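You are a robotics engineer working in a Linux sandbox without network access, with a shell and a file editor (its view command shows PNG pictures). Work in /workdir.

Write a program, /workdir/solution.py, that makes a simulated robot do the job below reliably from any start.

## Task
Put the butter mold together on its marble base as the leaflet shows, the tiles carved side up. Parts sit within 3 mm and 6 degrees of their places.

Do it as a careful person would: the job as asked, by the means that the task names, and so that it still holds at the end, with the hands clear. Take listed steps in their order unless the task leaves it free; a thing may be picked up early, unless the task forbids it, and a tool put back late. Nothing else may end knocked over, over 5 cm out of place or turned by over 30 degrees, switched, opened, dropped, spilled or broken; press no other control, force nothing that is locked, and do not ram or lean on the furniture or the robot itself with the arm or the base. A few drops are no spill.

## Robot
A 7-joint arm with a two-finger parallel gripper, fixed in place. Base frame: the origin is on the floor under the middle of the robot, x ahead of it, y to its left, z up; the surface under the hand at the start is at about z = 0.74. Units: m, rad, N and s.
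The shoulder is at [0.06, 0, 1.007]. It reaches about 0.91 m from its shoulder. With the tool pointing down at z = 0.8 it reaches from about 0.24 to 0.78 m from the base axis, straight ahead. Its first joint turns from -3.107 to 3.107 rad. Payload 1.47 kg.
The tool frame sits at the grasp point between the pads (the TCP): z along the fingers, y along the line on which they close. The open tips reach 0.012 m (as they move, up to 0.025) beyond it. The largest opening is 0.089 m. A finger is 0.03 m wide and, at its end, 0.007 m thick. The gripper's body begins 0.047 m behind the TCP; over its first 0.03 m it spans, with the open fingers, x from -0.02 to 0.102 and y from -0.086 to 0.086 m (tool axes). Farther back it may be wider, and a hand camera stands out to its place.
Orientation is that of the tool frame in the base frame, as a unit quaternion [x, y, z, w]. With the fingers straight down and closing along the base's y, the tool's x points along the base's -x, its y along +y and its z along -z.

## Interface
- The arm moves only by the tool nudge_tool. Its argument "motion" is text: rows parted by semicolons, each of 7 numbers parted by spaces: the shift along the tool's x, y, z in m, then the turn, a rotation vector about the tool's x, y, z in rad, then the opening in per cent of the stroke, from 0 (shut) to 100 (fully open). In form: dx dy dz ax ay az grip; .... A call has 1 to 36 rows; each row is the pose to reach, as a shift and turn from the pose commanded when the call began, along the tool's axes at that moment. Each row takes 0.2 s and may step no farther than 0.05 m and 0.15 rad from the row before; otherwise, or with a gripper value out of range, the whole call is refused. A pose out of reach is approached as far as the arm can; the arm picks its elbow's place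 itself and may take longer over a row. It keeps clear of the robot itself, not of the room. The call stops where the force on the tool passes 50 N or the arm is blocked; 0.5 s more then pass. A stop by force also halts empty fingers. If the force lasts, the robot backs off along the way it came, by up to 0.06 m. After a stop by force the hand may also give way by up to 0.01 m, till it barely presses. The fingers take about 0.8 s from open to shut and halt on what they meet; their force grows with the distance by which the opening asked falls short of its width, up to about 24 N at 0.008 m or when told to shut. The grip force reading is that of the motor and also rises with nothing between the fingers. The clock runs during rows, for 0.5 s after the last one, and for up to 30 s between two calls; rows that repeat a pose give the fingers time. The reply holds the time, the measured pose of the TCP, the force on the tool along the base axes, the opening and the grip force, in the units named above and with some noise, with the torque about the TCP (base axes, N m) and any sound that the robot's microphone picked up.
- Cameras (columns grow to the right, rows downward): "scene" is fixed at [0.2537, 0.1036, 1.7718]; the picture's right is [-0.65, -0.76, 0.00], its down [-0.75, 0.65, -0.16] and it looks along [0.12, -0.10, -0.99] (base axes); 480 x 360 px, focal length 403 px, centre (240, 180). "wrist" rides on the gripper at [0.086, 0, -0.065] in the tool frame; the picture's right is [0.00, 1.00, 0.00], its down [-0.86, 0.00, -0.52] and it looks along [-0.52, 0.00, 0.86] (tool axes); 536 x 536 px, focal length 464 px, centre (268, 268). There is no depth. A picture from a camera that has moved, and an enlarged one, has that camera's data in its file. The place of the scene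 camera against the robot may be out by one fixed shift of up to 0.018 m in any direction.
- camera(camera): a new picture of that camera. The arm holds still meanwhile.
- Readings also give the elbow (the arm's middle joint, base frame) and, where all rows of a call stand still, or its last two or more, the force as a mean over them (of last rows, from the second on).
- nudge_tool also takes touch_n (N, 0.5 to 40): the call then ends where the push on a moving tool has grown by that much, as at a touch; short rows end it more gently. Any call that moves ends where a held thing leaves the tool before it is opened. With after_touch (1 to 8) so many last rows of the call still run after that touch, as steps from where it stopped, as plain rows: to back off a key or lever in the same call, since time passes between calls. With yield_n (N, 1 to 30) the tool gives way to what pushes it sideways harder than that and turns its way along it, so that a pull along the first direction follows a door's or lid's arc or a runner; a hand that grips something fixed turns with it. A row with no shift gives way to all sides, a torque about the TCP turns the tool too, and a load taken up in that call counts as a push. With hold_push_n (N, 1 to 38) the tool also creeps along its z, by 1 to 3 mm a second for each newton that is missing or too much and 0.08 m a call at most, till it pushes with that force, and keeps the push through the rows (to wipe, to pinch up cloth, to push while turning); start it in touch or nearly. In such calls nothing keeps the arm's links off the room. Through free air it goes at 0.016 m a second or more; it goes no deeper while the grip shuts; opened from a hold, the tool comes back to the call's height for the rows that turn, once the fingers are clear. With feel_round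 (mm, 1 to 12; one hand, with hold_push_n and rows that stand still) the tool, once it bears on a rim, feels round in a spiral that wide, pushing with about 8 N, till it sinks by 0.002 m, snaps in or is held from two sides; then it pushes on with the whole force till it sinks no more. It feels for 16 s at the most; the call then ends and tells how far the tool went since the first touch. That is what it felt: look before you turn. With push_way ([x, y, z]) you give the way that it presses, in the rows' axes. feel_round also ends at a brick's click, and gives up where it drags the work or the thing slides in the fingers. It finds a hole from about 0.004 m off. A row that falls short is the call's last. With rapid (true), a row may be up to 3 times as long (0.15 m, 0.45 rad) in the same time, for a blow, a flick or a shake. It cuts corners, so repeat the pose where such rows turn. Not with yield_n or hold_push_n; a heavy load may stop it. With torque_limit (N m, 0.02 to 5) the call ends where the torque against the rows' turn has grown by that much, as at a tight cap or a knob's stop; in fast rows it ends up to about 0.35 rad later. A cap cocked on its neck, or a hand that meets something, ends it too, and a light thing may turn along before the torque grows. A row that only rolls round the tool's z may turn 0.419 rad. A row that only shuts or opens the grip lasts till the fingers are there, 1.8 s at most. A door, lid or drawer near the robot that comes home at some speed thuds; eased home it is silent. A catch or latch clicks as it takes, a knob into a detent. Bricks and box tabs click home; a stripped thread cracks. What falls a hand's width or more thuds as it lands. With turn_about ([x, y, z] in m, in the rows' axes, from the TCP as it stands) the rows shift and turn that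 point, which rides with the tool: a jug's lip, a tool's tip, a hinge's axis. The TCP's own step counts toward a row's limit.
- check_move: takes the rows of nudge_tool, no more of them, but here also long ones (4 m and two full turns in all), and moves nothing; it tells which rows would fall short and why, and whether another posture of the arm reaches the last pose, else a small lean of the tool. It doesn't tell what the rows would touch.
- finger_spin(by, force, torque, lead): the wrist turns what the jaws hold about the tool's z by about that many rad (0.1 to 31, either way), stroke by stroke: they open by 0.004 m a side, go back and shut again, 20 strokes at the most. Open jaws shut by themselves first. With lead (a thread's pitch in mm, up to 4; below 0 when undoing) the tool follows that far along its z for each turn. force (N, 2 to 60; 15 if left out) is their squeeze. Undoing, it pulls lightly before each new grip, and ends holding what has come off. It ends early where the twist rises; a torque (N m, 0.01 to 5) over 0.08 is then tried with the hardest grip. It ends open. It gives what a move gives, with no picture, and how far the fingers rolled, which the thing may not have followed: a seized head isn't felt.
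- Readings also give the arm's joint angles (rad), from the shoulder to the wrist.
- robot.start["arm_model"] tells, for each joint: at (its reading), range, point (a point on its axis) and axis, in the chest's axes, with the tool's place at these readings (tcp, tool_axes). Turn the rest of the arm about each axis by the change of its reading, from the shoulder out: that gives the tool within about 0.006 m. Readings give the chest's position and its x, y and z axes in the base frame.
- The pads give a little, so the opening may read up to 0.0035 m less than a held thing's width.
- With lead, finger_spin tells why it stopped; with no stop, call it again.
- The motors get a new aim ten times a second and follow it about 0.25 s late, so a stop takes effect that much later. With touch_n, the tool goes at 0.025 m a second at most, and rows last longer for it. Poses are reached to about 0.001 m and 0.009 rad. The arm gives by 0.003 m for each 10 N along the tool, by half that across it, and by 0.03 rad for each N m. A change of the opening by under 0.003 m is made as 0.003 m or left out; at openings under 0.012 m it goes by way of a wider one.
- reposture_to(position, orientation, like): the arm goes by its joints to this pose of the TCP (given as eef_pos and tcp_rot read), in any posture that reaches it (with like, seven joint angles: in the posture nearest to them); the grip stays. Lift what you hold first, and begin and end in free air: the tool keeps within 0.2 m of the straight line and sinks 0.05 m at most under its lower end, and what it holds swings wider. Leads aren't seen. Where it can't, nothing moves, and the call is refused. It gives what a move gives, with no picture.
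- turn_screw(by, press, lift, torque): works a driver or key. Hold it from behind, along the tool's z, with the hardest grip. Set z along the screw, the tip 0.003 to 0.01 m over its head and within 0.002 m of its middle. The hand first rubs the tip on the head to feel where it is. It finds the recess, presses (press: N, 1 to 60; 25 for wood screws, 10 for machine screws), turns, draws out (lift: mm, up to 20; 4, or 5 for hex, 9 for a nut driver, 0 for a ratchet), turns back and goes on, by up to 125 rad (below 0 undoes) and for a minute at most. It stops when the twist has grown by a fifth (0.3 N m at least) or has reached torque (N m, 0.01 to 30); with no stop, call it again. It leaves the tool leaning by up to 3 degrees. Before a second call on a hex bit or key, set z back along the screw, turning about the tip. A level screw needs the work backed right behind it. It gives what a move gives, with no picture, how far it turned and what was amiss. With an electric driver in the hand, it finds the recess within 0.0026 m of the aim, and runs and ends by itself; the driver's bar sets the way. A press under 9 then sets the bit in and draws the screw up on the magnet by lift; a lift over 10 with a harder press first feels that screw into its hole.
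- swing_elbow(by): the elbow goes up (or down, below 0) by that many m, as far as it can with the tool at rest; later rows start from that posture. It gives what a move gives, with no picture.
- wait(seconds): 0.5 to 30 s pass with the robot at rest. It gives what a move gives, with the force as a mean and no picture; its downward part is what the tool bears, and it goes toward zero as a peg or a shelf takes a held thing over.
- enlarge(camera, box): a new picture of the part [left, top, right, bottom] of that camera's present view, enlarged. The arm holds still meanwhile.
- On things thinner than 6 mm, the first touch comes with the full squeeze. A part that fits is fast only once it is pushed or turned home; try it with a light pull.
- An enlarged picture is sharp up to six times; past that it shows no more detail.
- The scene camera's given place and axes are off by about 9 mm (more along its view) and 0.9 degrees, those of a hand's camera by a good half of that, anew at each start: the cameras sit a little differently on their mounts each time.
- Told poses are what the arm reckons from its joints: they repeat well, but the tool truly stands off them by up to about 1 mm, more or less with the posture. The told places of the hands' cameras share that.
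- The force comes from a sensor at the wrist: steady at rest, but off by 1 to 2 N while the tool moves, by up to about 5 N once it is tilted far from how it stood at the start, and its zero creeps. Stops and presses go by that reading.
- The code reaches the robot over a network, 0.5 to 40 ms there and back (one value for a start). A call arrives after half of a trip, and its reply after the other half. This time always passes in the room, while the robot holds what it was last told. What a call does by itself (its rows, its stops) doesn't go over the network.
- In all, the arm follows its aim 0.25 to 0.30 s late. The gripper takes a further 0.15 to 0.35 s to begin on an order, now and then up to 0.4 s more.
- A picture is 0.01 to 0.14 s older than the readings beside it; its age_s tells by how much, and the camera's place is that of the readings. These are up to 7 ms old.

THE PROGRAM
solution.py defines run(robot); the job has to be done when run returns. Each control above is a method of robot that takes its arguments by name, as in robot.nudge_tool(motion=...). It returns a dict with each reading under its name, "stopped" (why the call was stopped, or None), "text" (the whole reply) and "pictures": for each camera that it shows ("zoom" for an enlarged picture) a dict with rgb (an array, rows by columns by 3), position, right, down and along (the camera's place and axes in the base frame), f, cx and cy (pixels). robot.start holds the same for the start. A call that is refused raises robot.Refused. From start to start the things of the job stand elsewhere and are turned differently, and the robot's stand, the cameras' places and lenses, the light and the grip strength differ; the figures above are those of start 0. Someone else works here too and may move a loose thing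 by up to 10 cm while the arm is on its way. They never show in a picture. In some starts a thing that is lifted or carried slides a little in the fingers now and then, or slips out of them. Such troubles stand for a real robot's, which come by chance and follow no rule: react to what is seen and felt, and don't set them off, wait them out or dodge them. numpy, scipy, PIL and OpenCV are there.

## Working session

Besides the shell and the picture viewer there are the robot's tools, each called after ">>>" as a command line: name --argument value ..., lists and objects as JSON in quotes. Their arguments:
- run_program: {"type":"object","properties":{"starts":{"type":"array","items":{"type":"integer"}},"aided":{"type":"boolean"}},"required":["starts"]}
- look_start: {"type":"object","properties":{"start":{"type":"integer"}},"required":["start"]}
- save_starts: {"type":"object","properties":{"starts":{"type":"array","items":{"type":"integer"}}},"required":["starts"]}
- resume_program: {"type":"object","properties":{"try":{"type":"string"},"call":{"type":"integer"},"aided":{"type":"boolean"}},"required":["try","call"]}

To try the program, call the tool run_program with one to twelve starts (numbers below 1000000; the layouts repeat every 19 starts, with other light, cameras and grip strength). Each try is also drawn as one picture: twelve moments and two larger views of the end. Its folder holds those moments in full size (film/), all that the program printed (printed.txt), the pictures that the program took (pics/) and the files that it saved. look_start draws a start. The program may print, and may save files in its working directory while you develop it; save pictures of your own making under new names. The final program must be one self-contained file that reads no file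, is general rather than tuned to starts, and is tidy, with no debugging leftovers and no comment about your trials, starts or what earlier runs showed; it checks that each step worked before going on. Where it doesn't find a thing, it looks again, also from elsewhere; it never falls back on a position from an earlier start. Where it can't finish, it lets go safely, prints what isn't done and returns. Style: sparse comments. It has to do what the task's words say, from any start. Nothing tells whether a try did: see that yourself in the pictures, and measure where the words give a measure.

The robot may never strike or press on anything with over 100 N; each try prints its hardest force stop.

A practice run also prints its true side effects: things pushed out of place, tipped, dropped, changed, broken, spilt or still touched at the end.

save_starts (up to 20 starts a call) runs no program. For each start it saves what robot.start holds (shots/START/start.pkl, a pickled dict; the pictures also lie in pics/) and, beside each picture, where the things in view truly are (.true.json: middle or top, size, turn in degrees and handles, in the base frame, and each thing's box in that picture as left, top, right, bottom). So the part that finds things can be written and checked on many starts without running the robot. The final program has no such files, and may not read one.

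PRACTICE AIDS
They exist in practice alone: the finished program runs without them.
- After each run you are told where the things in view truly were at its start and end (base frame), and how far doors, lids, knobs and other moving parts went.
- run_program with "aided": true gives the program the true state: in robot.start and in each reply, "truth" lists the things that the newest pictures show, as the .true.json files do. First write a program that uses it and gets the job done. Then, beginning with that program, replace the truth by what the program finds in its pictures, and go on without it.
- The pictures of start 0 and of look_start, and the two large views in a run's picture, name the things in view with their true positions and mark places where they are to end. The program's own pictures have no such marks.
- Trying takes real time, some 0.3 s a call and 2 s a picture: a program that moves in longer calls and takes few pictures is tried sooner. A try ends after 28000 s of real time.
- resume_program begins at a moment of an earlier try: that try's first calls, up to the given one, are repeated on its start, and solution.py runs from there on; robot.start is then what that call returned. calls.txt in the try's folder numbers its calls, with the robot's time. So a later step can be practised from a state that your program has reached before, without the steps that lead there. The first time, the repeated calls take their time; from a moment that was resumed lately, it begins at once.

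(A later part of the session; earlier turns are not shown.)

```bash
cd /workdir && cat src/45_plan.py; cat src/60_job.py
```

```text
# ---------------------------------------------------------------- planning grasps

PICK_SPARES, RELEASE_SPARE = (0.016, 0.009), 0.008
FAIR, EXTRA_LEG = 2.6, 1.5


def pinches(kind):
    """The boxes of a part that the pads can take between them, each with the axis on which they close."""
    shape = SHAPES[kind]
    if kind == "clamp":
        return [(shape.boxes[0], 0), (shape.boxes[0], 1), (np.array([[-20, -6, 18], [20, 6, 30]]) * MM, 2)]
    if kind == "presser":
        return [(shape.boxes[3], 1), (shape.boxes[1], 1), (np.array([[-67, -8, 0], [67, 8, 58]]) * MM, 2)]
    return [(np.array([shape.lo, shape.hi]), axis) for axis in range(3) if shape.hi[axis] - shape.lo[axis] < 0.07]


def transformed(poses, points):
    return points @ poses[:, :3, :3].transpose(0, 2, 1) + poses[:, None, :3, 3]


@lru_cache(None)
def hand_points(width, spare, boxes=None):
    """Points on the front and the flanks of the space that the hand takes up as it opens by spare."""
    shut, wide = hand_shape(width).boxes[:boxes], hand_shape(width + spare).boxes[:boxes]
    points = []
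    for i, (lo, hi) in enumerate(zip(np.minimum(shut[:, 0], wide[:, 0]), np.maximum(shut[:, 1], wide[:, 1]))):
        step = 0.005 if i < 4 else 0.009 if i < 6 else 0.014 if i < 10 else 0.04
        grid = np.stack(np.meshgrid(*[np.linspace(a, b, int((b - a) / step) + 2) for a, b in zip(lo, hi)]), -1).reshape(-1, 3)
        points.append(grid[(grid[:, 2] == hi[2]) | ((grid[:, 0] == lo[0]) | (grid[:, 0] == hi[0])) & (boxes is None)])
    return np.concatenate(points).astype(np.float32)


@lru_cache(None)
def grips(kind):
    """For each width: tool poses in the part's frame, their costs, and which of them are much alike."""
    shape, sets = SHAPES[kind], []
    for (lo, hi), axis in pinches(kind):
        middle, half, width = (lo + hi) / 2, (hi - lo) / 2, hi[axis] - lo[axis]
        tip, plane = tip_reach(width), [k for k in range(3) if k != axis]
        steps = [np.array([i for i in range(-64, 65) if abs(i) < h / MM + 16 and (abs(i) > h / MM - 14 or i % 8 == 0)]) * MM
                 for h in half[plane]]
        offsets = np.array(list(product(*steps)))
        pad = np.array(list(product(np.linspace(-14, 14, 15), np.linspace(-7.5, 7.5, 8)))) * MM
        near = [(x, y * (width / 2 + 0.005), tip - z) for x in (-0.015, 0, 0.015) for y in (-1, 1) for z in (0, 0.012, 0.024)]
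        near += [(x, 0, z) for x, z in ((-0.012, tip - 0.054), (0.012, tip - 0.054), (-0.028, -0.043), (0.028, -0.043),
                                        (0.07, -0.056), (0.092, -0.056), (0.116, -0.056), (-0.056, -0.08))]
        most = np.prod(np.minimum(np.sort(2 * half[plane]), (0.016, 0.03))) / 0.016 / 0.03
        found = []
        for n, (sign, angle) in enumerate(product((-1, 1), np.arange(24) * np.pi / 12)):
            y, z = np.eye(3)[axis] * sign, np.array([np.cos(angle), np.sin(angle)]) @ np.eye(3)[plane]
            R = np.c_[np.cross(y, z), y, z]
            depth = (half[plane] - np.abs(offsets[:, None] + pad @ R[plane][:, ::2].T)).min(2)
            cover = np.clip(depth / 0.002 + 0.5, 0, 1).mean(1)
            at, cover = offsets[cover > 0.04], cover[cover > 0.04]
            poses = np.repeat(pose(middle - (tip - 0.0085) * z, R)[None], len(at), 0)
            poses[:, plane, 3] += at
            points = transformed(poses, np.array(near))[:, :, None]
            keep = ~((points > shape.boxes[:, 0] - MM) & (points < shape.boxes[:, 1] + MM)).all(3).any((1, 2))
            lever = np.abs(at @ np.eye(3)[plane, 0]) / (0.05 if half[0] > 0.03 or kind == "presser" else 0.025)
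            share = np.minimum(cover / most, 1)
            cost = 2 * (1 - share) ** 2 + 12 * np.maximum(0.35 - share, 0) + lever ** 2 + 0.3 * (1 - most) + 2 * width
            cost += 3 * np.maximum(-at @ z[plane] - half[plane] @ np.abs(z[plane]) + 0.012, 0)
            found.append([m[keep] for m in (poses.astype(np.float32), cost, n * 10000 + np.round(at / 0.009) @ (100, 1))])
        sets.append((round(width, 4), *map(np.concatenate, zip(*found))))
    return sets


@lru_cache(None)
def turns_needed(kind):
    """For each way of lying: the first way that looks the same, and how many quarter turns bring it upright."""
    alike = {up: min(list(UP).index(up_side(R @ S[:3, :3])) for S in SYMMETRIES[kind]) for up, R in UP.items()}
    count = {up: 0 for up in UP if alike[up] == 0}
    for level, up, to in product(range(3), UP, UP):
        if count.get(to) == level and any(abs(np.cross(UP[up][2], UP[to][2])[axis]) > 0.9 for _, axis in pinches(kind)):
            count.setdefault(up, level + 1)
    return {up: (list(UP)[alike[up]], count[up]) for up in UP}


class Relief:
    """The heights of what stands around a place, widened a little."""

    def __init__(self, bodies, table, middle):
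        self.corner, self.height = middle[:2] - 0.3, np.full((600, 600), table - MM, np.float32)
        for corners in sorted((c for b in bodies for c in b.slices()), key=lambda c: c[:, 2].max()):
            hull = cv2.convexHull(np.round((corners[:, :2] - self.corner) / MM * 8).astype(np.int32))
            cv2.fillConvexPoly(self.height, hull, float(corners[:, 2].max()), shift=3)
        self.height = cv2.dilate(self.height, disc(2))

    def clearance(self, points):
        cells = np.clip((points[..., :2] - self.corner) / MM + 0.5, 0, 599).astype(np.int32)
        return points[..., 2] - self.height[cells[..., 1], cells[..., 0]]


class Plan:
    """Take the part at grip (the tool in its frame) and bring it to goal: a seat, or a spot on the table."""

    def __init__(self, cost=np.inf, grip=None, width=0.0, spare=0.0, goal=None, turn=None, seating=False):
        self.cost, self.grip, self.width, self.spare = cost, grip, width, spare
        self.goal, self.turn, self.seating = goal, turn, seating

    def __lt__(self, other):
        return self.cost < other.cost


class Planner:
    def __init__(self, arm, floor):
        self.arm, self.floor, self.table, self.failed = arm, floor, floor.level, []

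    def overhang(self, points):
        """How far the points reach into a wall, or over other things by more than their height allows."""
        excess = self.floor.at(self.floor.depth, points) - np.minimum(0.42 * (points[..., 2] - self.table), 0.04)
        for normal, offset in self.floor.walls:
            excess = np.maximum(excess, points @ normal - offset)
        return np.maximum(excess.max(-1), 0)

    def stand(self, tools, points, relief, leaning):
        """What it costs to have these points of the hand at the poses; infinite where they would touch something."""
        cost, lean = np.full(len(tools), np.inf), hand_lean(tools)
        ok = (np.abs(tools[:, 2, 1]) < 0.55) & (lean > -0.6) & (lean < 1.35) & (radius_of(wrist_of(tools)) < 0.76)
        ok &= (tools[:, 2, :3] @ points[::7].T).min(1) + tools[:, 2, 3] > self.table - MM
        if ok.any():
            points = transformed(tools[ok], points)
            room = relief.clearance(points).min(1)
            cost[ok] = np.where(room < 1.1 * MM, np.inf, leaning * (lean[ok] / 0.45) ** 2 + 0.1 * (lean[ok] < -0.1) + 4 * tools[ok, 2, 1] ** 2
                                + 0.2 * np.clip(1 - room / 0.004, 0, 1) + np.sqrt(self.overhang(points[:, ::2]) / 0.003))
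        return cost

    def posture(self, tool):
        """What it costs the arm to reach a pose and to rise from it."""
        q, above = self.arm.joints(tool), self.arm.joints(shifted(tool, 0.04 * Z))
        if q is None or above is None or abs(q[6]) > 2.75 or min(q[3], above[3]) < 0.42:
            return np.inf
        wrist = self.arm.forward(q)[2][5] + 0.055 * np.array([X, -X, Y, -Y, -Z])
        if wrist[:, 2].min() < self.table + 0.07 or q[5] < 0.2 or above[5] > 1.85 or abs(q[4]) > 1.75:
            return np.inf
        return 3 * max(abs(q[6]) - 2.2, 0) ** 2 + 4 * max(0.8 - q[3], 0) ** 2 + 4 * max(q[3] - 2.9, 0) + self.overhang(wrist) / 0.01

    def picks(self, kind, start, others):
        """The grasps with which the fingertips are free where the part lies, with their costs so far."""
        here, itself = (Relief(bodies, self.table, start[:3, 3]) for bodies in (others, [Body(kind, start)]))
        sets = []
        for (width, poses, cost, group), (i, spare) in product(grips(kind), enumerate(PICK_SPARES)):
            tools = start.astype(np.float32) @ poses
            tips = self.stand(tools, hand_points(width, spare, 2), here, 0.12)
            ends = [(x, y * (width + spare + 0.007), tip_reach(width + spare)) for x in np.linspace(-0.015, 0.015, 7) for y in (-0.5, 0.5)]
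            cost = cost + 3 * (itself.clearance(transformed(tools, np.array(ends))).min(1) < 0)
            order = np.argsort(cost + tips)[:np.isfinite(tips).sum()]
            order = order[np.argsort(group[order], kind="stable")]
            _, leaders, member = np.unique(group[order], return_index=True, return_inverse=True)
            whole = self.stand(tools[order[leaders]], hand_points(width, spare), here, 0.12)
            total = (cost + tips)[order] + (whole - tips[order[leaders]])[member] + 0.3 * i
            for T in self.failed:
                gap = np.abs(tools[order] - T)
                total += (gap[:, :3, 3].max(1) < 0.012) & (gap[:, :3, :3].max((1, 2)) < 0.15)
            order, total = order[np.isfinite(total)], total[np.isfinite(total)]
            sets.append((width, spare, poses[order], total, group[order]))
        return sets

    def carry(self, kind, start, picks, goal, others, seating):
        """The best single grasp that takes a part from start to goal, or to a pose that looks the same."""
        there, leaning, options = Relief(others, self.table, goal[:3, 3]), 1.4 if seating else 0.1, []
        for (width, spare, poses, cost, group), turn in product(picks, SYMMETRIES[kind]):
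            tools = (goal @ inv(turn)).astype(np.float32) @ poses
            total = cost + self.stand(tools, hand_points(width, RELEASE_SPARE, 2), there, leaning)
            order = np.argsort(total)[:np.isfinite(total).sum()]
            order = order[np.unique(group[order], return_index=True)[1]]
            total = cost[order] + self.stand(tools[order], hand_points(width, RELEASE_SPARE), there, leaning)
            options += [Plan(c, pose(poses[i][:3, 3], nearest_rotation(poses[i][:3, :3].astype(float))), width, spare, goal, turn, seating)
                        for c, i in zip(total, order) if np.isfinite(c)]
        best, known = Plan(), {}
        for plan in sorted(options):
            for tool in (start @ plan.grip, goal @ inv(plan.turn) @ plan.grip):
                key = tuple(np.round(tool[:3] * (30, 30, 30, 25)).ravel())
                if plan.cost < best.cost:
                    known[key] = known[key] if key in known else self.posture(tool)
                    plan.cost += known[key]
            best = min(best, plan)
        return best

    def spots(self, kind, up, near, others):
        """Free places on the table for a part that lies one way, the roomiest for each heading."""
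        rest = lying(kind, up)
        lo, hi = (f(apply(rest, box_corners(SHAPES[kind].boxes)), axis=(0, 1)) for f in (np.min, np.max))
        outline = np.array(list(product(*[np.linspace(a, b, int((b - a) / 0.012) + 2) for a, b in zip(lo[:2], hi[:2])], [0])))
        taken = (~self.floor.free).astype(np.uint8)
        for corners in (c for b in others for c in b.corners):
            cv2.fillConvexPoly(taken, cv2.convexHull(self.floor.cells(corners)), 1)
        room = cv2.distanceTransform(1 - taken, cv2.DIST_L2, 5) * CELL
        places = np.c_[np.argwhere(room[::5, ::5] > 0.025)[:, ::-1] * 5 * CELL + self.floor.corner]
        places = np.c_[places, np.full(len(places), self.table)]
        for yaw in np.arange(12) * np.pi / 6 if len(places) else ():
            free = self.floor.at(room, places[:, None] + outline @ rot(Z * yaw).T).min(1)
            merit = (np.minimum(free, 0.07) - 0.25 * np.maximum(np.abs(radius_of(places) - 0.52) - 0.06, 0)
                     - 0.03 * np.linalg.norm(places - near, axis=1) - (free < 0.02))
            if merit.max() > -0.5:
                yield upright(*places[merit.argmax()], yaw) @ rest

    def way(self, kind, start, goal, others, legs, shifted_already=False):
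        """The first move of a good way to the seat, over the table if need be, at the cost of the whole way."""
        picks, ways = self.picks(kind, start, others), turns_needed(kind)
        best, (now, needed) = self.carry(kind, start, picks, goal, others, True), ways[up_side(start)]
        for turns in range(max(needed - 1, 0), needed + 1 - shifted_already):
            if best.cost < FAIR + 5 * (needed + turns) or legs <= max(turns, 1):
                break
            ups = [now] if turns == needed else {up for up, count in ways.values() if count == turns}
            firsts = [self.carry(kind, start, picks, spot, others, False)
                      for up in ups for spot in self.spots(kind, up, goal[:3, 3], others)]
            for plan in sorted(firsts)[:8]:
                if plan.cost + EXTRA_LEG < best.cost:
                    rest = self.way(kind, plan.goal, goal, others, legs - 1, turns == needed).cost
                    plan.cost += EXTRA_LEG + rest
                    best = min(best, plan)
                    if rest < 1.5 + 5 * turns:
                        break
        return best


# ---------------------------------------------------------------- the job

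HOVER = 0.004
ALWAYS = False
TAKES_PER_PART = 7


class Job(Bench):
    # ---- picking

    def choose(self, kind):
        """The part to move next, the seat that it is meant for, and how to move it."""
        parts, seats = [p for p in self.parts if p.kind == kind and p.seat is None], self.open_seats(kind)
        picks = {p: self.planner.picks(kind, p.T, self.bodies(p)) for p in parts}
        plans = {(p, s): self.planner.carry(kind, p.T, picks[p], self.seat_pose(kind, s), self.bodies(p), True) for p in parts for s in seats}

        def effort(pair):
            return min(plans[pair].cost, 20) + 0.3 * np.linalg.norm(pair[0].centre - self.seat_pose(kind, pair[1])[:3, 3])

        pairs = min((list(zip(parts, order)) for order in permutations(seats)), key=lambda pairs: sum(map(effort, pairs)))
        for part, seat in sorted(pairs, key=effort):
            plan = plans[part, seat]
            if plan.cost > FAIR:
                plan = self.planner.way(kind, part.T, self.seat_pose(kind, seat), self.bodies(part), 4)
            if np.isfinite(plan.cost):
                return part, seat, plan
        raise Stuck("a %s %s" % (NAMES[kind], "cannot be grasped where it lies" if parts else "was not found"))

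    def confirm(self, part, view):
        """Fits a loose part to a close picture; True if it lies as the plan assumed."""
        others = self.bodies(part)
        seen, quality = settle(part, [view], others, 0.007)
        note("  seen", untwist(inv(part.T) @ seen.T) * 1000, round(quality, 2))
        if quality < (0.45 if part.sure else 0.68):
            self.lose(part, [seen])
            return False
        if part.kind == "tile":
            seen.T = carved_side_out(seen, [view], others)
        change = untwist(inv(part.T) @ seen.T)
        part.T = seen.T
        return np.linalg.norm(change[:3]) < 0.005 and np.linalg.norm(change[3:]) < 0.15

    def take(self, part, plan):
        """Looks at the part again and picks it up; False if that has to be planned anew."""
        arm, grasp = self.arm, part.T @ plan.grip
        arm.opening = plan.width + plan.spare
        back = 0.15 * max(np.sin(hand_lean(grasp)), 0) * rot(Z * hand_yaw(grasp))[:, 0]
        stands = [self.off_walls(shifted(grasp, 0.09 * Z - share * back), 0.012) for share in (1, 0.7, 0.4, 0)]
        if self.travel(next(filter(self.can_stand, stands), stands[-1])):
            self.planner.failed.append(grasp)
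            return False
        view = self.look()
        if not self.confirm(part, view):
            return False
        grasp = part.T @ plan.grip
        target = arm.aim_for(grasp, view.tool)
        above = self.lifted(target)
        path = arm.between(arm.aim, above, 0.005) + arm.between(above, target, 0.005)
        stop = self.move(path, touch_n=5)
        arrived = np.linalg.norm((arm.measured() - grasp)[:3, 3]) < 0.0025
        note("  approach stopped", (stop or "")[:60], arm.force, (arm.measured() - grasp)[:3, 3] * 1000) if stop or not arrived else None
        if arrived and np.ptp(part.corners[..., 2]) < 0.007:
            self.touch_down(plan)
        if arrived and self.pinch(part, plan):
            return True
        self.planner.failed.append(grasp)
        arm.grip(max(plan.width + plan.spare, arm.width))
        self.move(self.rise(0.05))
        return False

    def touch_down(self, plan):
        """Sets the fingertips so that, as they shut, they sweep the surface on which a thin part lies."""
        arm, free = self.arm, self.arm.force[2]
        stop = self.line(shifted(arm.aim, -0.007 * Z), MM, touch_n=3)
        note("  touch down", bool(stop), arm.force, arm.measured()[2, 3] * 1000)
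        arm.unload(free)
        self.move([shifted(arm.aim, Z * MM * np.round((tip_reach(plan.width) - tip_reach(arm.width)) / MM - 0.3))] * 2)

    def pinch(self, part, plan):
        """Shuts the fingers and checks, by their opening and by sight, that they have the part."""
        self.arm.grip(0)
        if not -0.004 < self.arm.width - plan.width < 0.002:
            note("  wrong width", self.arm.width * 1000)
            return False
        square = (SHAPES[part.kind].hi[0] * 2 + SHAPES[part.kind].hi[2]) / 2
        if part.kind in BOARDS and plan.width > 0.04 and (self.arm.width > square) != (plan.width > square):
            # Only the fingers can tell a board's width from its height.
            part.T = part.T @ spun(part.kind, Y, np.pi / 2)
            note("  other edges", self.arm.width * 1000)
            return False
        view, others = self.look(), self.bodies(part)
        off = untwist(inv(part.T @ plan.grip) @ view.tool)
        body = Body(part.kind, view.tool @ twist([-off[0], 0, -off[2], 0, -off[4], 0]) @ inv(plan.grip) @ plan.turn)
        merit, hold, fit = max((self.fit_between_pads(body, view, [0], [x, 0.0004, 0.0006, 0.004, 0.006, 0.005], [2 * x, y, 0, 0, 0, 0], others)
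                                for x, y in ((0.0007, 0), (0.002, 0.001), (0.01, 0.001))), key=lambda o: o[0])
        note("  pinch", round(self.arm.width * 1000, 1), fit.twist * 1000, round(merit, 2), fit.count)
        if merit < 0.05 and fit.count > 20:
            return False
        self.grasp = self.hold = hold
        self.held, self.held_width = part, self.arm.width
        return True

    # ---- placing

    def release(self):
        self.held.T, self.held.sure = self.arm.measured() @ self.hold, False
        self.held = None
        self.arm.grip(self.held_width + RELEASE_SPARE)
        self.move(self.rise(0.08))
        self.arm.resume()

    def align(self, kind, seat):
        """Brings the held part just over its seat, by sight."""
        arm, entry = self.arm, STEPS[kind][1] * MM
        for _ in range(3):
            self.travel(shifted(self.seat_pose(kind, seat), Z * (entry + 0.04)) @ inv(self.hold))
            view = self.look()
            self.fit_hold(view)
            if self.fit_mold(view, 0.005):
                break
            self.find_mold()
        for step in range(4):
            want = shifted(self.seat_pose(kind, seat), Z * (entry + HOVER)) @ inv(self.hold)
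            target = arm.aim_for(want, view.tool, self.hold[:3, 3])
            error = untwist(inv(arm.aim) @ target)
            note("  steer", (apply(want, self.hold[:3, 3]) - apply(view.tool, self.hold[:3, 3])) * 1000, np.degrees(rotvec(want[:3, :3] @ view.tool[:3, :3].T)))
            if step and np.abs(target - arm.aim)[:2, 3].max() < MM / 2 and not np.any(np.abs(error[3:]) > 1e-4):
                break
            self.move(arm.between(arm.aim, target, 0.01) + [target], touch_n=5)
            if step < 2 or np.linalg.norm(error[:3]) > 0.002:
                view = self.look()
                self.fit_hold(view)
                self.fit_mold(view)
            else:
                break

    def descend(self, bottom, force):
        """Goes down till something stops the hand; returns how far it then is above the bottom."""
        left = self.arm.measured()[2, 3] - bottom
        self.line(shifted(self.arm.aim, -Z * max(left + 0.003, MM)), 0.002 if left < 0.025 else 0.003, touch_n=force)
        note("  down", round((self.arm.measured()[2, 3] - bottom) * 1000, 1), self.arm.force)
        return self.arm.measured()[2, 3] - bottom

    def rub(self, effort):
        """Moves a caught part round under a light push: in a small circle, a wider one, or a spiral."""
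        arm, down = self.arm, (-self.arm.aim[2, :3]).tolist()
        before = arm.measured()
        if effort < 2:
            ring = [np.round((1.2 + effort) * rot(Z * a)[:, 0]) * MM for a in np.arange(20) * np.pi / 8]
            self.move([shifted(arm.aim, d) for d in ring] + [arm.aim] * 2, hold_push_n=6, push_way=down)
        else:
            self.move([arm.aim] * 3, hold_push_n=8, feel_round=3, push_way=down)
        note("  felt", effort, (arm.measured() - before)[:3, 3] * 1000, arm.force, (arm.reading["stopped"] or "")[18:70])

    def lower(self, kind, seat):
        """Lets the held part down into its seat; True once it is down."""
        free, bottom = self.arm.force[2], (self.seat_pose(kind, seat) @ inv(self.hold))[2, 3]
        left, effort = self.descend(bottom, 4), 0
        while effort < 3 and left > (min(0.45 * STEPS[kind][1], 4) if effort < 2 else 4) * MM:
            self.rub(effort)
            self.arm.unload(free)
            before, left = left, self.descend(bottom, 6)
            effort += before - left < 0.004
        return left < 0.006

    def insert(self, part, seat):
        for _ in range(3):
            self.align(part.kind, seat)
            if self.lower(part.kind, seat):
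                self.release()
                return self.check_seat(part, seat)
            self.find_mold()
        self.put_aside()

    def check_seat(self, part, seat):
        """Counts the part as seated if it shows there: plainly in one picture, or else in several."""
        views = [self.look()]
        if not self.fit_mold(views[0]):
            self.find_mold()
            views = []
        ideal = Body(part.kind, self.seat_pose(part.kind, seat))
        fit, astray = self.fit_seat(ideal, views, self.bodies(part))
        if astray or fit.support < 0.8 or fit.cross_support < 0.55 or ALWAYS:
            views += self.around(ideal.centre, 0.26, 3)
            self.steady(views)
            fit, astray = self.fit_seat(ideal, views, self.bodies(part))
        if astray:
            part.T, part.sure = astray.T, True
        elif fit.support > 0.5:
            part.T, part.seat = ideal.T, seat
        else:
            self.lose(part, [ideal])

    def fit_seat(self, ideal, views, others):
        """How a seated part fits the pictures, and the part as it stands proud or askew if that fits better."""
        frame = upright(*ideal.centre, heading(ideal.T))
        there = Fit([ideal], views, frame, [0.0005, 0.0005, 0.0004, 0.004, 0.004, 0.01], others, [0.0007, 0.0007, 0, 0, 0, 0])
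        free = max((Fit([ideal], views, frame, [0.01, 0.003, 0.006, 0.08, 0.08, 0.05], others, reach) for reach in
                    ([0.003, 0.003, 0.007, 0, 0, 0], [0.024, 0.002, 0.003, 0, 0, 0])), key=lambda fit: fit.support)
        seen = moved([ideal], free.D)[0]
        off = (seen.corners - ideal.corners)[..., 2].max() > 2.2 * MM or np.linalg.norm(free.twist[:2]) > 2.5 * MM
        note("  seated", round(there.support, 2), round(there.cross_support, 2), len(views), "free", free.twist * 1000, "OFF" if off else "", round(free.support, 2))
        return there, seen if off and free.support > max(there.support + 0.07, 0.6) else None

    def set_down(self, goal):
        part = self.held
        self.travel(goal @ inv(self.hold))
        view = self.look()
        self.fit_hold(view)
        target = self.arm.aim_for(goal @ inv(self.hold), view.tool, self.hold[:3, 3])
        above = shifted(target, Z * (self.arm.aim[2, 3] - target[2, 3]))
        self.line(above, 0.01)
        stop = self.line(shifted(target, 0.01 * Z), 0.005, touch_n=4) or self.line(shifted(target, -0.015 * Z), 0.002, touch_n=3)
        note("  set down", bool(stop), (self.arm.measured() - target)[:3, 3] * 1000, self.arm.force)
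        self.release()
        part.T = at_rest(part, self.table)

    def put_aside(self):
        """Stands the held part on the table, as it hangs in the hand."""
        part, T = self.held, self.arm.measured() @ self.hold
        spots = list(self.planner.spots(part.kind, up_side(T), T[:3, 3], self.bodies())) or [part.T]
        self.set_down(min(spots, key=lambda S: min(self.planner.posture(S @ inv(self.hold)), 50) + np.linalg.norm(untwist(inv(T) @ S))
                          + self.planner.overhang(self.envelope(S @ inv(self.hold))) / 0.003))

    def step(self, kind):
        part, seat, plan = self.choose(kind)
        note(kind, part.centre * 1000, "seat", seat if plan.seating else None, "cost %.1f" % plan.cost, "lean %.0f > %.0f" % tuple(np.degrees([hand_lean(part.T @ plan.grip), hand_lean(plan.goal @ inv(plan.turn) @ plan.grip)])), up_side(part.T), up_side(plan.goal), "w%.0f" % (plan.width * 1000),
             "t", self.arm.reading["time"])
        try:
            if self.take(part, plan):
                self.insert(part, seat) if plan.seating else self.set_down(plan.goal)
        except Slipped:
            back = Body(kind, part.T)
            part.T, self.held = self.arm.measured() @ self.hold, None
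            note("  SLIPPED", part.centre * 1000)
            self.lose(part, [back])

    def work(self):
        self.survey()
        for kind in STEPS:
            self.hunt(kind)
        for kind in STEPS:
            for _ in range(TAKES_PER_PART * len(STEPS[kind][0])):
                if self.open_seats(kind):
                    self.step(kind)
            if self.open_seats(kind):
                raise Stuck("a %s would not go in" % NAMES[kind])
        self.inspect()

    def inspect(self):
        """A last look at the whole mold."""
        for view in self.around(self.base.centre + 0.04 * Z, 0.3, 1):
            if not self.fit_mold(view):
                print("The finished mold does not look as it should.")

    def withdraw(self):
        """Lets go of whatever is held and takes the hand away."""
        try:
            if self.held:
                self.put_aside()
        except Slipped:
            self.held = None
        self.move(self.rise(0.05) or [self.arm.aim])


def run(robot):
    job = Job(robot)
    try:
        job.work()
    except (Stuck, robot.Refused) as trouble:
        left = ["%d x %s" % (len(job.open_seats(kind)), NAMES[kind]) for kind in STEPS if job.open_seats(kind)]
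        print("Not finished, because %s. Still to be placed: %s." % (trouble, ", ".join(left)))
    job.withdraw()
```

```bash
cd /workdir && cat src/50_bench.py; cat hooks.py mk.sh
```

```text
# ---------------------------------------------------------------- keeping track of the bench

TABLE = 0.74
SLOT_FLOOR = 0.005
NAMES = {"tile": "carved tile", "side": "grooved side", "end": "end board", "divider": "thin divider",
         "clamp": "pinned clamp", "presser": "triple presser"}


def note(*words):
    pass


class Stuck(Exception):
    """The job cannot go on."""


class Slipped(Exception):
    """The part has left the fingers."""


class Bench:
    """What stands where, and the moves and pictures that tell it."""

    def __init__(self, robot):
        self.robot, self.arm, self.lens = robot, Arm(robot), Lens()
        self.table, self.base, self.holder, self.parts, self.planner = TABLE, None, None, [], None
        self.held, self.hold, self.grasp, self.held_width = None, None, None, 0.0
        self.headroom = 0.058

    def bodies(self, *but):
        return [b for b in [self.base, self.holder] + self.parts if b and b is not self.held and b not in but]

    def mold(self):
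        return [self.base] + [p for p in self.parts if p.seat is not None]

    def seat_pose(self, kind, index):
        return self.base.T @ seat_on_base(kind, index)

    def open_seats(self, kind):
        return [i for i in range(len(STEPS[kind][0])) if not any(p.kind == kind and p.seat == i for p in self.parts)]

    def missing(self, kind):
        return len(STEPS[kind][0]) - sum(p.kind == kind for p in self.parts)

    # ---- moving

    def move(self, path, **options):
        stop = self.arm.send(path, **options)
        if stop and "as was asked" not in stop and "feel_round" not in options:
            note("  stopped:", stop[:200], self.arm.force, self.arm.width * 1000)
        if self.held and self.arm.width < max(self.held_width - 0.005, 0.0015):
            raise Slipped
        return stop

    def line(self, T, step, **options):
        return self.move(self.arm.between(self.arm.aim, T, step), **options)

    def envelope(self, T):
        """Corner points of the hand and of what it holds."""
        points = box_corners(hand_shape(max(self.arm.opening, self.arm.width)).boxes).reshape(-1, 3)
        if self.held:
            points = np.r_[points, Body(self.held.kind, self.hold).corners.reshape(-1, 3)]
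        return apply(T, points)

    def lifted(self, T):
        """The pose raised clear of all that stands on the table, and drawn in if it is out of reach."""
        top = max([b.corners[..., 2].max() for b in self.bodies()] + [self.table + self.headroom])
        T = shifted(T, Z * max(top + 0.022 - self.envelope(T)[:, 2].min(), 0))
        for _ in range(12):
            q = self.arm.joints(T)
            if q is not None and q[3] > 0.35 or radius_of(T[:3, 3]) < 0.5:
                break
            T = shifted(T, -0.01 * rot(Z * bearing(T[:3, 3]))[:, 0])
        return T

    def rise(self, height=0.0):
        """The way straight up, by that much at least, until the hand and its load are clear."""
        start = self.arm.aim
        clear = self.lifted(shifted(start, Z * height))
        if clear[2, 3] - start[2, 3] < MM:
            return []
        above = shifted(start, Z * min(clear[2, 3] - start[2, 3], 0.04))
        return self.arm.between(start, above, 0.015) + self.arm.between(above, clear, 0.025)

    def off_walls(self, T, margin):
        for normal, offset in self.planner.floor.walls if self.planner else ():
            T = shifted(T, -normal * max((self.envelope(T) @ normal).max() - offset + margin, 0))
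        return T

    def raise_elbow(self):
        """Brings the arm back into its usual posture where it has wandered from it."""
        now, back = np.array(self.arm.reading["joint angles"]), self.arm.aim
        usual = self.arm.joints(back)
        if usual is None or abs(now[2]) < 0.5 and abs(now[4] - usual[4]) < 1.2:
            return
        roomy = self.off_walls(shifted(back, 0.04 * Z), 0.05)
        if abs(now[4] - usual[4]) > 1.6:
            place = polar(bearing(back[:3, 3]), 0.45, max(back[2, 3], self.table + 0.25))
            roomy = self.off_walls(self.lifted(hand(place, hand_yaw(back))), 0.2)
            note("  FLIPPED", now, usual)
        if self.arm.strain(roomy) == 0:
            self.line(roomy, 0.03)
            try:
                self.arm.reposture(self.arm.joints(roomy))
            except self.robot.Refused as why:
                note("  REFUSED", why)
            note("  elbow", now, np.array(self.arm.reading["joint angles"]))
            self.move(self.arm.between(self.arm.aim, back, 0.03) + [back])

    def travel(self, T):
        """Rises, swings over and ends at or above the pose; returns what stopped the hand, if anything."""
        path = self.rise() or [self.arm.aim]
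        A, B = path[-1], self.lifted(T)
        low, options = min(self.envelope(P)[:, 2].min() for P in (A, B)), []
        for dip, straighten in product((0, 0.05, 0.1, 0.18), (False, True)):
            swing = [self.off_walls(shifted(P, Z * max(low - self.envelope(P)[:, 2].min(), 0)), 0.012)
                     for P in self.arm.sweep(A, B, dip, straighten)]
            overhang = max(self.planner.overhang(self.envelope(P)) for P in swing) if self.planner else 0
            strain = min(max(map(self.arm.strain, swing[::2])), 0.5)
            options.append((overhang + 0.04 * strain + 0.03 * dip + 0.001 * straighten, overhang, swing))
            if options[-1][0] < 0.004:
                break
        cost, overhang, swing = min(options, key=lambda o: o[0])
        for P in swing:
            path += self.arm.between(path[-1], P, 0.046)
        note("  risky travel", round(cost, 3), round(overhang, 3)) if cost > 0.01 else None
        stop = self.move(path + path[-1:], **({"touch_n": 12} if overhang > 0.01 else {}))
        if not stop:
            self.raise_elbow()
            if np.linalg.norm((B - path[-1])[:3, 3]) > MM:
                stop = self.line(B, 0.005, touch_n=5)
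        self.arm.resume()
        return stop

    # ---- looking

    def look(self):
        view = View(self.robot.camera(camera="wrist")["pictures"]["wrist"], self.lens, self.arm.width)
        self.lens.note(inv(self.arm.measured()) @ view.told)
        return view

    def facing(self, target, yaw, lean, distance):
        """The tool pose from which the camera looks at a point, past what the hand holds."""
        camera = hand((0, 0, 0), yaw, lean) @ self.lens.mount
        ray = unit(camera[:3, 2] + 0.36 * bool(self.held) * camera[:3, 0])
        return hand(target - distance * ray - camera[:3, 3], yaw, lean)

    def can_stand(self, T):
        return self.arm.strain(T) == 0 and not (self.planner and self.planner.overhang(self.envelope(T)) > 0)

    def tour(self, poses):
        views = []
        if not self.held:
            self.travel(self.arm.aim) if self.rise() else None
            self.arm.opening = STROKE
        for T in filter(self.can_stand, poses):
            self.travel(T)
            views.append(self.look())
            if self.held:
                views[-1].hide(Body(self.held.kind, self.hold))
        return views

    def overview(self, shift):
        """Pictures of the whole workplace: the far part, then the near part."""
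        scene = self.robot.start["pictures"]["scene"]
        eye, axis = np.array(scene["position"]), np.array(scene["along"])
        middle = bearing(eye + axis * (self.table - eye[2]) / axis[2]) + shift
        way = 1 if bearing(self.arm.aim[:3, 3]) < middle else -1
        rows = [(a, 0.34, 0.36, 0.85) for a in (-0.8, -0.4, 0, 0.4, 0.8)] + [(a, 0.3, 0.32, 0.4) for a in (0.78, 0.26, -0.26, -0.78)]
        return self.tour(hand(polar(middle + way * a, radius, self.table + z), middle + way * a, lean) for a, radius, z, lean in rows)

    def around(self, target, distance, count=4, skew=0.0):
        """Pictures of a place from sides as far apart as the arm and the room allow."""
        stands = [(turn, self.facing(target, bearing(target) + turn, lean, distance)) for turn, lean in
                  product(skew + np.array([0, 0.4, -0.4, 0.8, -0.8, 1.3, -1.3, 1.8, -1.8, 2.3, -2.3]), (0.1, -0.15, 0.45, 0.8))]
        stands = [(turn, T) for turn, T in stands if radius_of(wrist_of(T)) > 0.2 and self.can_stand(T)]
        rays, chosen = np.array([T[:3, :3] @ self.lens.mount[:3, 2] for _, T in stands]), [0] * bool(stands)
        while len(chosen) < min(count, len(stands)):
            chosen.append((rays @ rays[chosen].T).max(1).argmin())
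        way = 1 if wrap(hand_yaw(self.arm.aim) - bearing(target)) < 0 else -1
        return self.tour(stands[i][1] for i in sorted(chosen, key=lambda i: way * stands[i][0]))

    def survey(self):
        """Finds the base, calibrates the camera on it, and finds the parts."""
        for shift in (0, 0.2, -0.2):
            self.base, views = None, self.overview(shift)
            self.lens.balance(views[:5])
            self.base = find_base(views[:5], self.table) or find_base(views[5:], self.table)
            if self.base:
                top, poses = self.base.T[:3, 3] + Z * SLAB_TOP * MM, []
                way = 1 if bearing(self.arm.aim[:3, 3]) < bearing(top) else -1
                for turn, lean, distance, ahead in ((2.1, 0.2, 0.3, 0), (1.4, 0.85, 0.46, 0.12), (0.6, 0.2, 0.3, 0), (0, 0.75, 0.46, 0.08),
                                                    (-0.6, 0.2, 0.3, 0), (-1.4, 0.85, 0.46, 0.12), (-2.1, 0.2, 0.3, 0)):
                    yaw = bearing(top) + way * turn
                    poses.append(self.facing(top + ahead * rot(Z * yaw)[:, 0], yaw, lean, distance))
                views += self.tour(poses)
                if calibrate(self.lens, self.base, views):
                    self.table = self.base.T[2, 3]
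                    if self.fit_mold(views[-1]):
                        break
        else:
            raise Stuck("the marble base was not found")
        note("lens", untwist(self.lens.error) * 1000, self.base.T[:3, 3] * 1000)
        for _ in range(2):
            self.parts, self.holder = [], None
            self.take_stock(views)
            self.steady(views)
        self.planner = Planner(self.arm, Floor(views, self.table, self.base, self.bodies()))

    def take_stock(self, views):
        """Finds the holder, the boards in it and the parts that stand on the table."""
        for kind in ("side", "presser", "end", "divider", "tile", "clamp"):
            if kind == "end":
                self.holder = find_holder(views, self.table, self.base.centre, 0.6, self.bodies())
            if kind not in BOARDS:
                self.adopt(find(kind, self.missing(kind), views, self.table, self.base.centre, 0.6, self.bodies()))
            elif self.holder:
                self.adopt(find(kind, 4, views, self.table + SLOT_FLOOR, self.holder.centre, 0.14, self.bodies()))

    def steady(self, views):
        """Corrects each picture's pose, which errs a little with the arm's posture, by the known things in it."""
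        for view in views:
            fit = Fit(self.bodies(), [view], view.T, [0.001] * 3 + [0.003] * 3)
            if fit.support > 0.5 and fit.count > 150:
                view.told = inv(fit.D) @ view.told

    def adopt(self, found, least=0.45):
        for body, quality in sorted(found, key=lambda r: -r[1]):
            if quality > least and self.missing(body.kind) and not any(overlap(body, b) for b in self.bodies()):
                self.parts.append(body)
                self.claim_seat(body)
                note("  found", body.kind, body.centre * 1000, "up", body.T[2, :3], round(quality, 2))

    def claim_seat(self, part):
        """Counts a part as seated if it has dropped right into a seat."""
        for seat, turn in product(self.open_seats(part.kind), SYMMETRIES[part.kind]):
            ideal = Body(part.kind, self.seat_pose(part.kind, seat))
            if np.abs(Body(part.kind, part.T @ turn).corners - ideal.corners).max() < 1.6 * MM:
                part.T, part.seat = ideal.T, seat
                note("  CLAIMED", part.kind, seat)
                return

    def squared(self, body, quality, views):
        """The body laid flat on the table, the holder or the slab, if it fits about as well that way."""
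        for level in (0, SLOT_FLOOR, 0.016, SLAB_TOP * MM):
            flat = Body(body.kind, at_rest(body, self.table + level))
            if np.abs(flat.corners - body.corners).max() < 0.004:
                flat, fit = settle(flat, views, self.bodies(body), 0)
                if fit > quality - 0.08:
                    return flat, max(fit, quality) + 0.02
        return body, quality

    def pick_out(self, kind, views, middle, half, guesses):
        """Looks in the pictures for loose parts of a kind, whichever way they lie and on whatever."""
        found = []
        guessed = [settle(b, seen_in(b, views), self.bodies(), 0.006) for b in guesses if seen_in(b, views)]
        for body, quality in guessed + Hull(views, self.planner.floor, middle, half, self.bodies()).find(kind):
            if quality > 0.4:
                near = seen_in(body, views)
                if kind in BOARDS and up_side(body.T) in ("+x", "-x"):
                    # A board is almost square; one that stands is taken to stand on its proper edge.
                    body.T = body.T @ spun(kind, Y, np.pi / 2)
                body, quality = self.squared(body, quality, near)
                if kind == "tile":
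                    body.T = carved_side_out(body, near, self.bodies())
                body.sure = True
                found.append((body, quality - 0.6 * (1 - footing(body, self.bodies(), self.table))))
        return found

    def hunt(self, kind, near=None, guesses=()):
        """Looks for missing parts of a kind: near a place, then everywhere, then both again from other sides."""
        found = []
        for stage, least in enumerate((0.72, 0.68, 0.55, 0.45)):
            local = stage % 2 == 0
            if not self.missing(kind) or local and near is None:
                continue
            note("  hunt", kind, stage, near)
            if local:
                middle = np.r_[near[:2], self.table + 0.02]
                views = self.around(middle, 0.33 - 0.03 * stage, 4 + stage // 2, 0.1 * stage)
            else:
                middle = self.base.centre
                views = self.overview(0.2 * (stage - 2)) + self.around(middle, 0.42, 3)
            self.steady(views)
            if not local or self.holder and np.linalg.norm(self.holder.centre - middle) < 0.22:
                self.follow_holder(views, middle, 0.3 if local else 0.6)
            found += self.pick_out(kind, views, middle, 0.2 if local else 0.6, guesses)
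            self.adopt(found, least)

    def follow_holder(self, views, middle, half):
        """Finds the holder anew if it no longer fits where it stood; the boards in it go along."""
        old, others = self.holder, self.bodies(self.holder)
        boards = [p for p in self.parts if old and p.kind in BOARDS and in_slot(p, old)]
        new, fit = settle(old, seen_in(old, views), others) if old and seen_in(old, views) else (None, 0)
        if fit < 0.6:
            new = find_holder(views, self.table, middle, half, [b for b in others if b not in boards], max(fit + 0.15, 0.4))
            note("  holder moved", new.centre * 1000, round(fit, 2)) if new else None
        if new:
            for board in boards:
                board.T = new.T @ inv(old.T) @ board.T
            self.holder = new

    def lose(self, part, guesses=()):
        """Forgets where a part is and looks for it again."""
        usual = self.headroom
        self.headroom = max(np.ptp(part.corners[..., 2]), usual)
        self.parts.remove(part)
        self.hunt(part.kind, part.centre, guesses)
        self.headroom = usual

    # ---- fitting

    def place_mold(self, T):
        self.base.T = upright(*apply(T, 0.04 * Z) - 0.04 * Z, heading(T))
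        for part in self.mold()[1:]:
            part.T = self.seat_pose(part.kind, part.seat)

    def fit_mold(self, view, most=0.02):
        """Updates the pose of the base and of all that is seated on it; False if it has moved by more than most."""
        self.place_mold(shifted(self.base.T, Z * (self.table - self.base.T[2, 3]) / 2))
        mold = self.mold()
        blockers = self.bodies(*mold) + ([Body(self.held.kind, view.tool @ self.hold)] if self.held else [])
        fits = [Fit(mold, [view], shifted(self.base.T, 0.04 * Z), [0.005, 0.005, 0.0007, 0.002, 0.002, 0.03], blockers, reach)
                for reach in (None, [0.009, 0.009, 0, 0, 0, 0.05])]
        fit = fits[int(fits[1].support > fits[0].support + 0.03)]
        if np.abs(fit.twist[:3]).max() > MM or fit.support < 0.65:
            note("  mold", fit.twist * 1000, round(fit.support, 2), fit.count)
        if fit.support < 0.42 or fit.count < 40 or np.linalg.norm(fit.twist[:2]) > most:
            return False
        self.place_mold(fit.D @ self.base.T)
        return True

    def find_mold(self):
        """Looks for the base, with all that is seated on it, around the place where it stood."""
        mold, frame, views = self.mold(), shifted(self.base.T, 0.04 * Z), []

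        def fitted(T, spreads):
            D = T @ inv(frame)
            fit = Fit(moved(mold, D), views, T, [0.005, 0.005, 0.001, 0.002, 0.002, 0.05], spreads=spreads)
            return (fit.support - 0.3) * np.sqrt(fit.count), fit.D @ T, fit

        for distance, skew in ((0.44, 0), (0.36, 0.2)):
            views += self.around(self.base.centre, distance, 4, skew)
            guesses = [frame @ upright(x, y, 0, yaw) for x, y in product((-0.08, 0, 0.08), repeat=2) for yaw in np.linspace(-0.5, 0.5, 5)]
            guesses = [search(moved(mold, T @ inv(frame)), views, T, [0.042, 0.042, 0, 0, 0, 0.13]) @ T for T in guesses] + [frame]
            guesses = [T for _, T, _ in sorted((fitted(T, (2.5,)) for T in guesses), key=lambda r: -r[0])[:3]]
            # The compartments look alike, so a fit may be out by one of them.
            guesses = [T @ pose(X * i * PITCH * MM) for T in guesses for i in (-1, 0, 1)]
            _, T, fit = max((fitted(T, (3.0, 2.0, 1.4, 1.2)) for T in guesses), key=lambda r: r[0])
            note("  find mold", untwist(inv(frame) @ T) * 1000, round(fit.support, 2), fit.count)
            if fit.support > 0.55 and fit.count > 300:
                return self.place_mold(T @ pose(-0.04 * Z))
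        raise Stuck("the marble base is no longer to be seen")

    def fit_between_pads(self, body, view, starts, sigma, reach, blockers):
        """The best fit, with its merit, of a pinched part that may be shifted and turned in the plane of the pads."""
        pads, options = upright(*apply(view.tool, 0.017 * Z), hand_yaw(view.tool)), []
        for sunk in starts:
            fit = Fit(moved([body], pose(-sunk * Z)), [view], pads, sigma, blockers, reach)
            D = fit.D @ pose(-sunk * Z)
            wood = woodiness(moved([body], D)[0], [view], blockers)[0]
            merit = 0.55 * fit.cross_support + 0.45 * fit.support - 0.5 * (1 - wood)
            fit.twist = untwist(inv(pads) @ D @ pads)
            merit -= 8 * abs(fit.twist[0]) + 0.1 * np.tanh(abs(fit.twist[4]) / 0.04)
            options.append((merit, inv(view.tool) @ D @ body.T, fit))
        return max(options, key=first)

    def fit_hold(self, view):
        """Updates the held part's pose in the hand, which is as it was grasped unless it has plainly slid."""
        body, mold = Body(self.held.kind, view.tool @ self.grasp), self.mold()
        sigma = [0.0007, 0.0004, 0.0005, 0.004, 0.006, 0.005]
        merit, self.hold, fit = max((self.fit_between_pads(body, view, [0], sigma, reach, mold)
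                                     for reach in (None, [0, 0.001, 0, 0, 0, 0])), key=first)
        if fit.cross_support < 0.75:
            starts = np.arange(-4, 25, 4) * MM
            wide = max((self.fit_between_pads(body, view, starts, [x, 0.0003, 0.003, 0.003, turn / 2 + 0.01, 0.003],
                                              [x, 0, 0.002, 0, turn, 0], mold)
                        for x, turn in ((0.001, 0), (0.007, 0), (0.005, 0.35))), key=first)
            if fit.cross_support < 0.5 or wide[0] > merit + 0.15:
                note("  hold", round(merit, 2), round(fit.cross_support, 2), "wide", wide[2].twist * 1000, round(wide[0], 2), round(wide[2].cross_support, 2))
            slide = wide[2].twist
            if wide[0] > merit + 0.15 and (slide[2] < -2 * MM or abs(slide[4]) > 0.04 or np.linalg.norm(slide[:3]) > 4.2 * MM):
                note("  SLID")
                self.grasp = self.hold = wide[1]


import pickle as _pk, time as _time
np.set_printoptions(precision=1, suppress=True, linewidth=200)
_LOG = []
_LF = open("log.pkl", "wb")
_T = {"cam": 0.0, "move": 0.0, "n": 0}
_NOTES = open("notes.txt", "w")
def note(*words):
    print("[%d]" % (len(_LOG) - 1), *words, file=_NOTES, flush=True)
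def _look(self):
    t0 = _time.time()
    p = self.robot.camera(camera="wrist")["pictures"]["wrist"]
    _T["cam"] += _time.time() - t0
    view = View(p, self.lens, self.arm.width)
    self.lens.note(inv(self.arm.measured()) @ view.told)
    _LOG.append(0)
    _pk.dump((dict(err=self.lens.error, mount=self.lens.mount, bodies=[(b.kind, b.T.copy(), b.seat) for b in self.bodies()], held=self.held and (self.held.kind, self.hold.copy())), p, {k: v for k, v in self.arm.reading.items() if k not in ("pictures", "text")}), _LF)
    _LF.flush()
    view.n = len(_LOG) - 1
    return view
Bench.look = _look
_send = Arm.send
def _timed(self, *a, **k):
    t0 = _time.time()
    r = _send(self, *a, **k)
    _T["move"] += _time.time() - t0
    _T["n"] += 1
    _T["sim"] = self.reading["time"]
    return r
Arm.send = _timed
_run = run
def run(robot):
    t0 = _time.time()
    _pk.dump(dict(robot.start), open("start.pkl", "wb"))
    try:
        _run(robot)
    finally:
        note("wall", round(_time.time() - t0), {k: round(v) for k, v in _T.items()}, "MB", __import__("resource").getrusage(0).ru_maxrss // 1024)
cd /workdir; cat src/[1-9]*.py > solution.py; [ "$1" = final ] || cat hooks.py >> solution.py; [ -f hooks_$1.py ] && cat hooks_$1.py >> solution.py; python3 -c "import ast;ast.parse(open('solution.py').read())"; python3 -m pyflakes solution.py 2>/dev/null
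```

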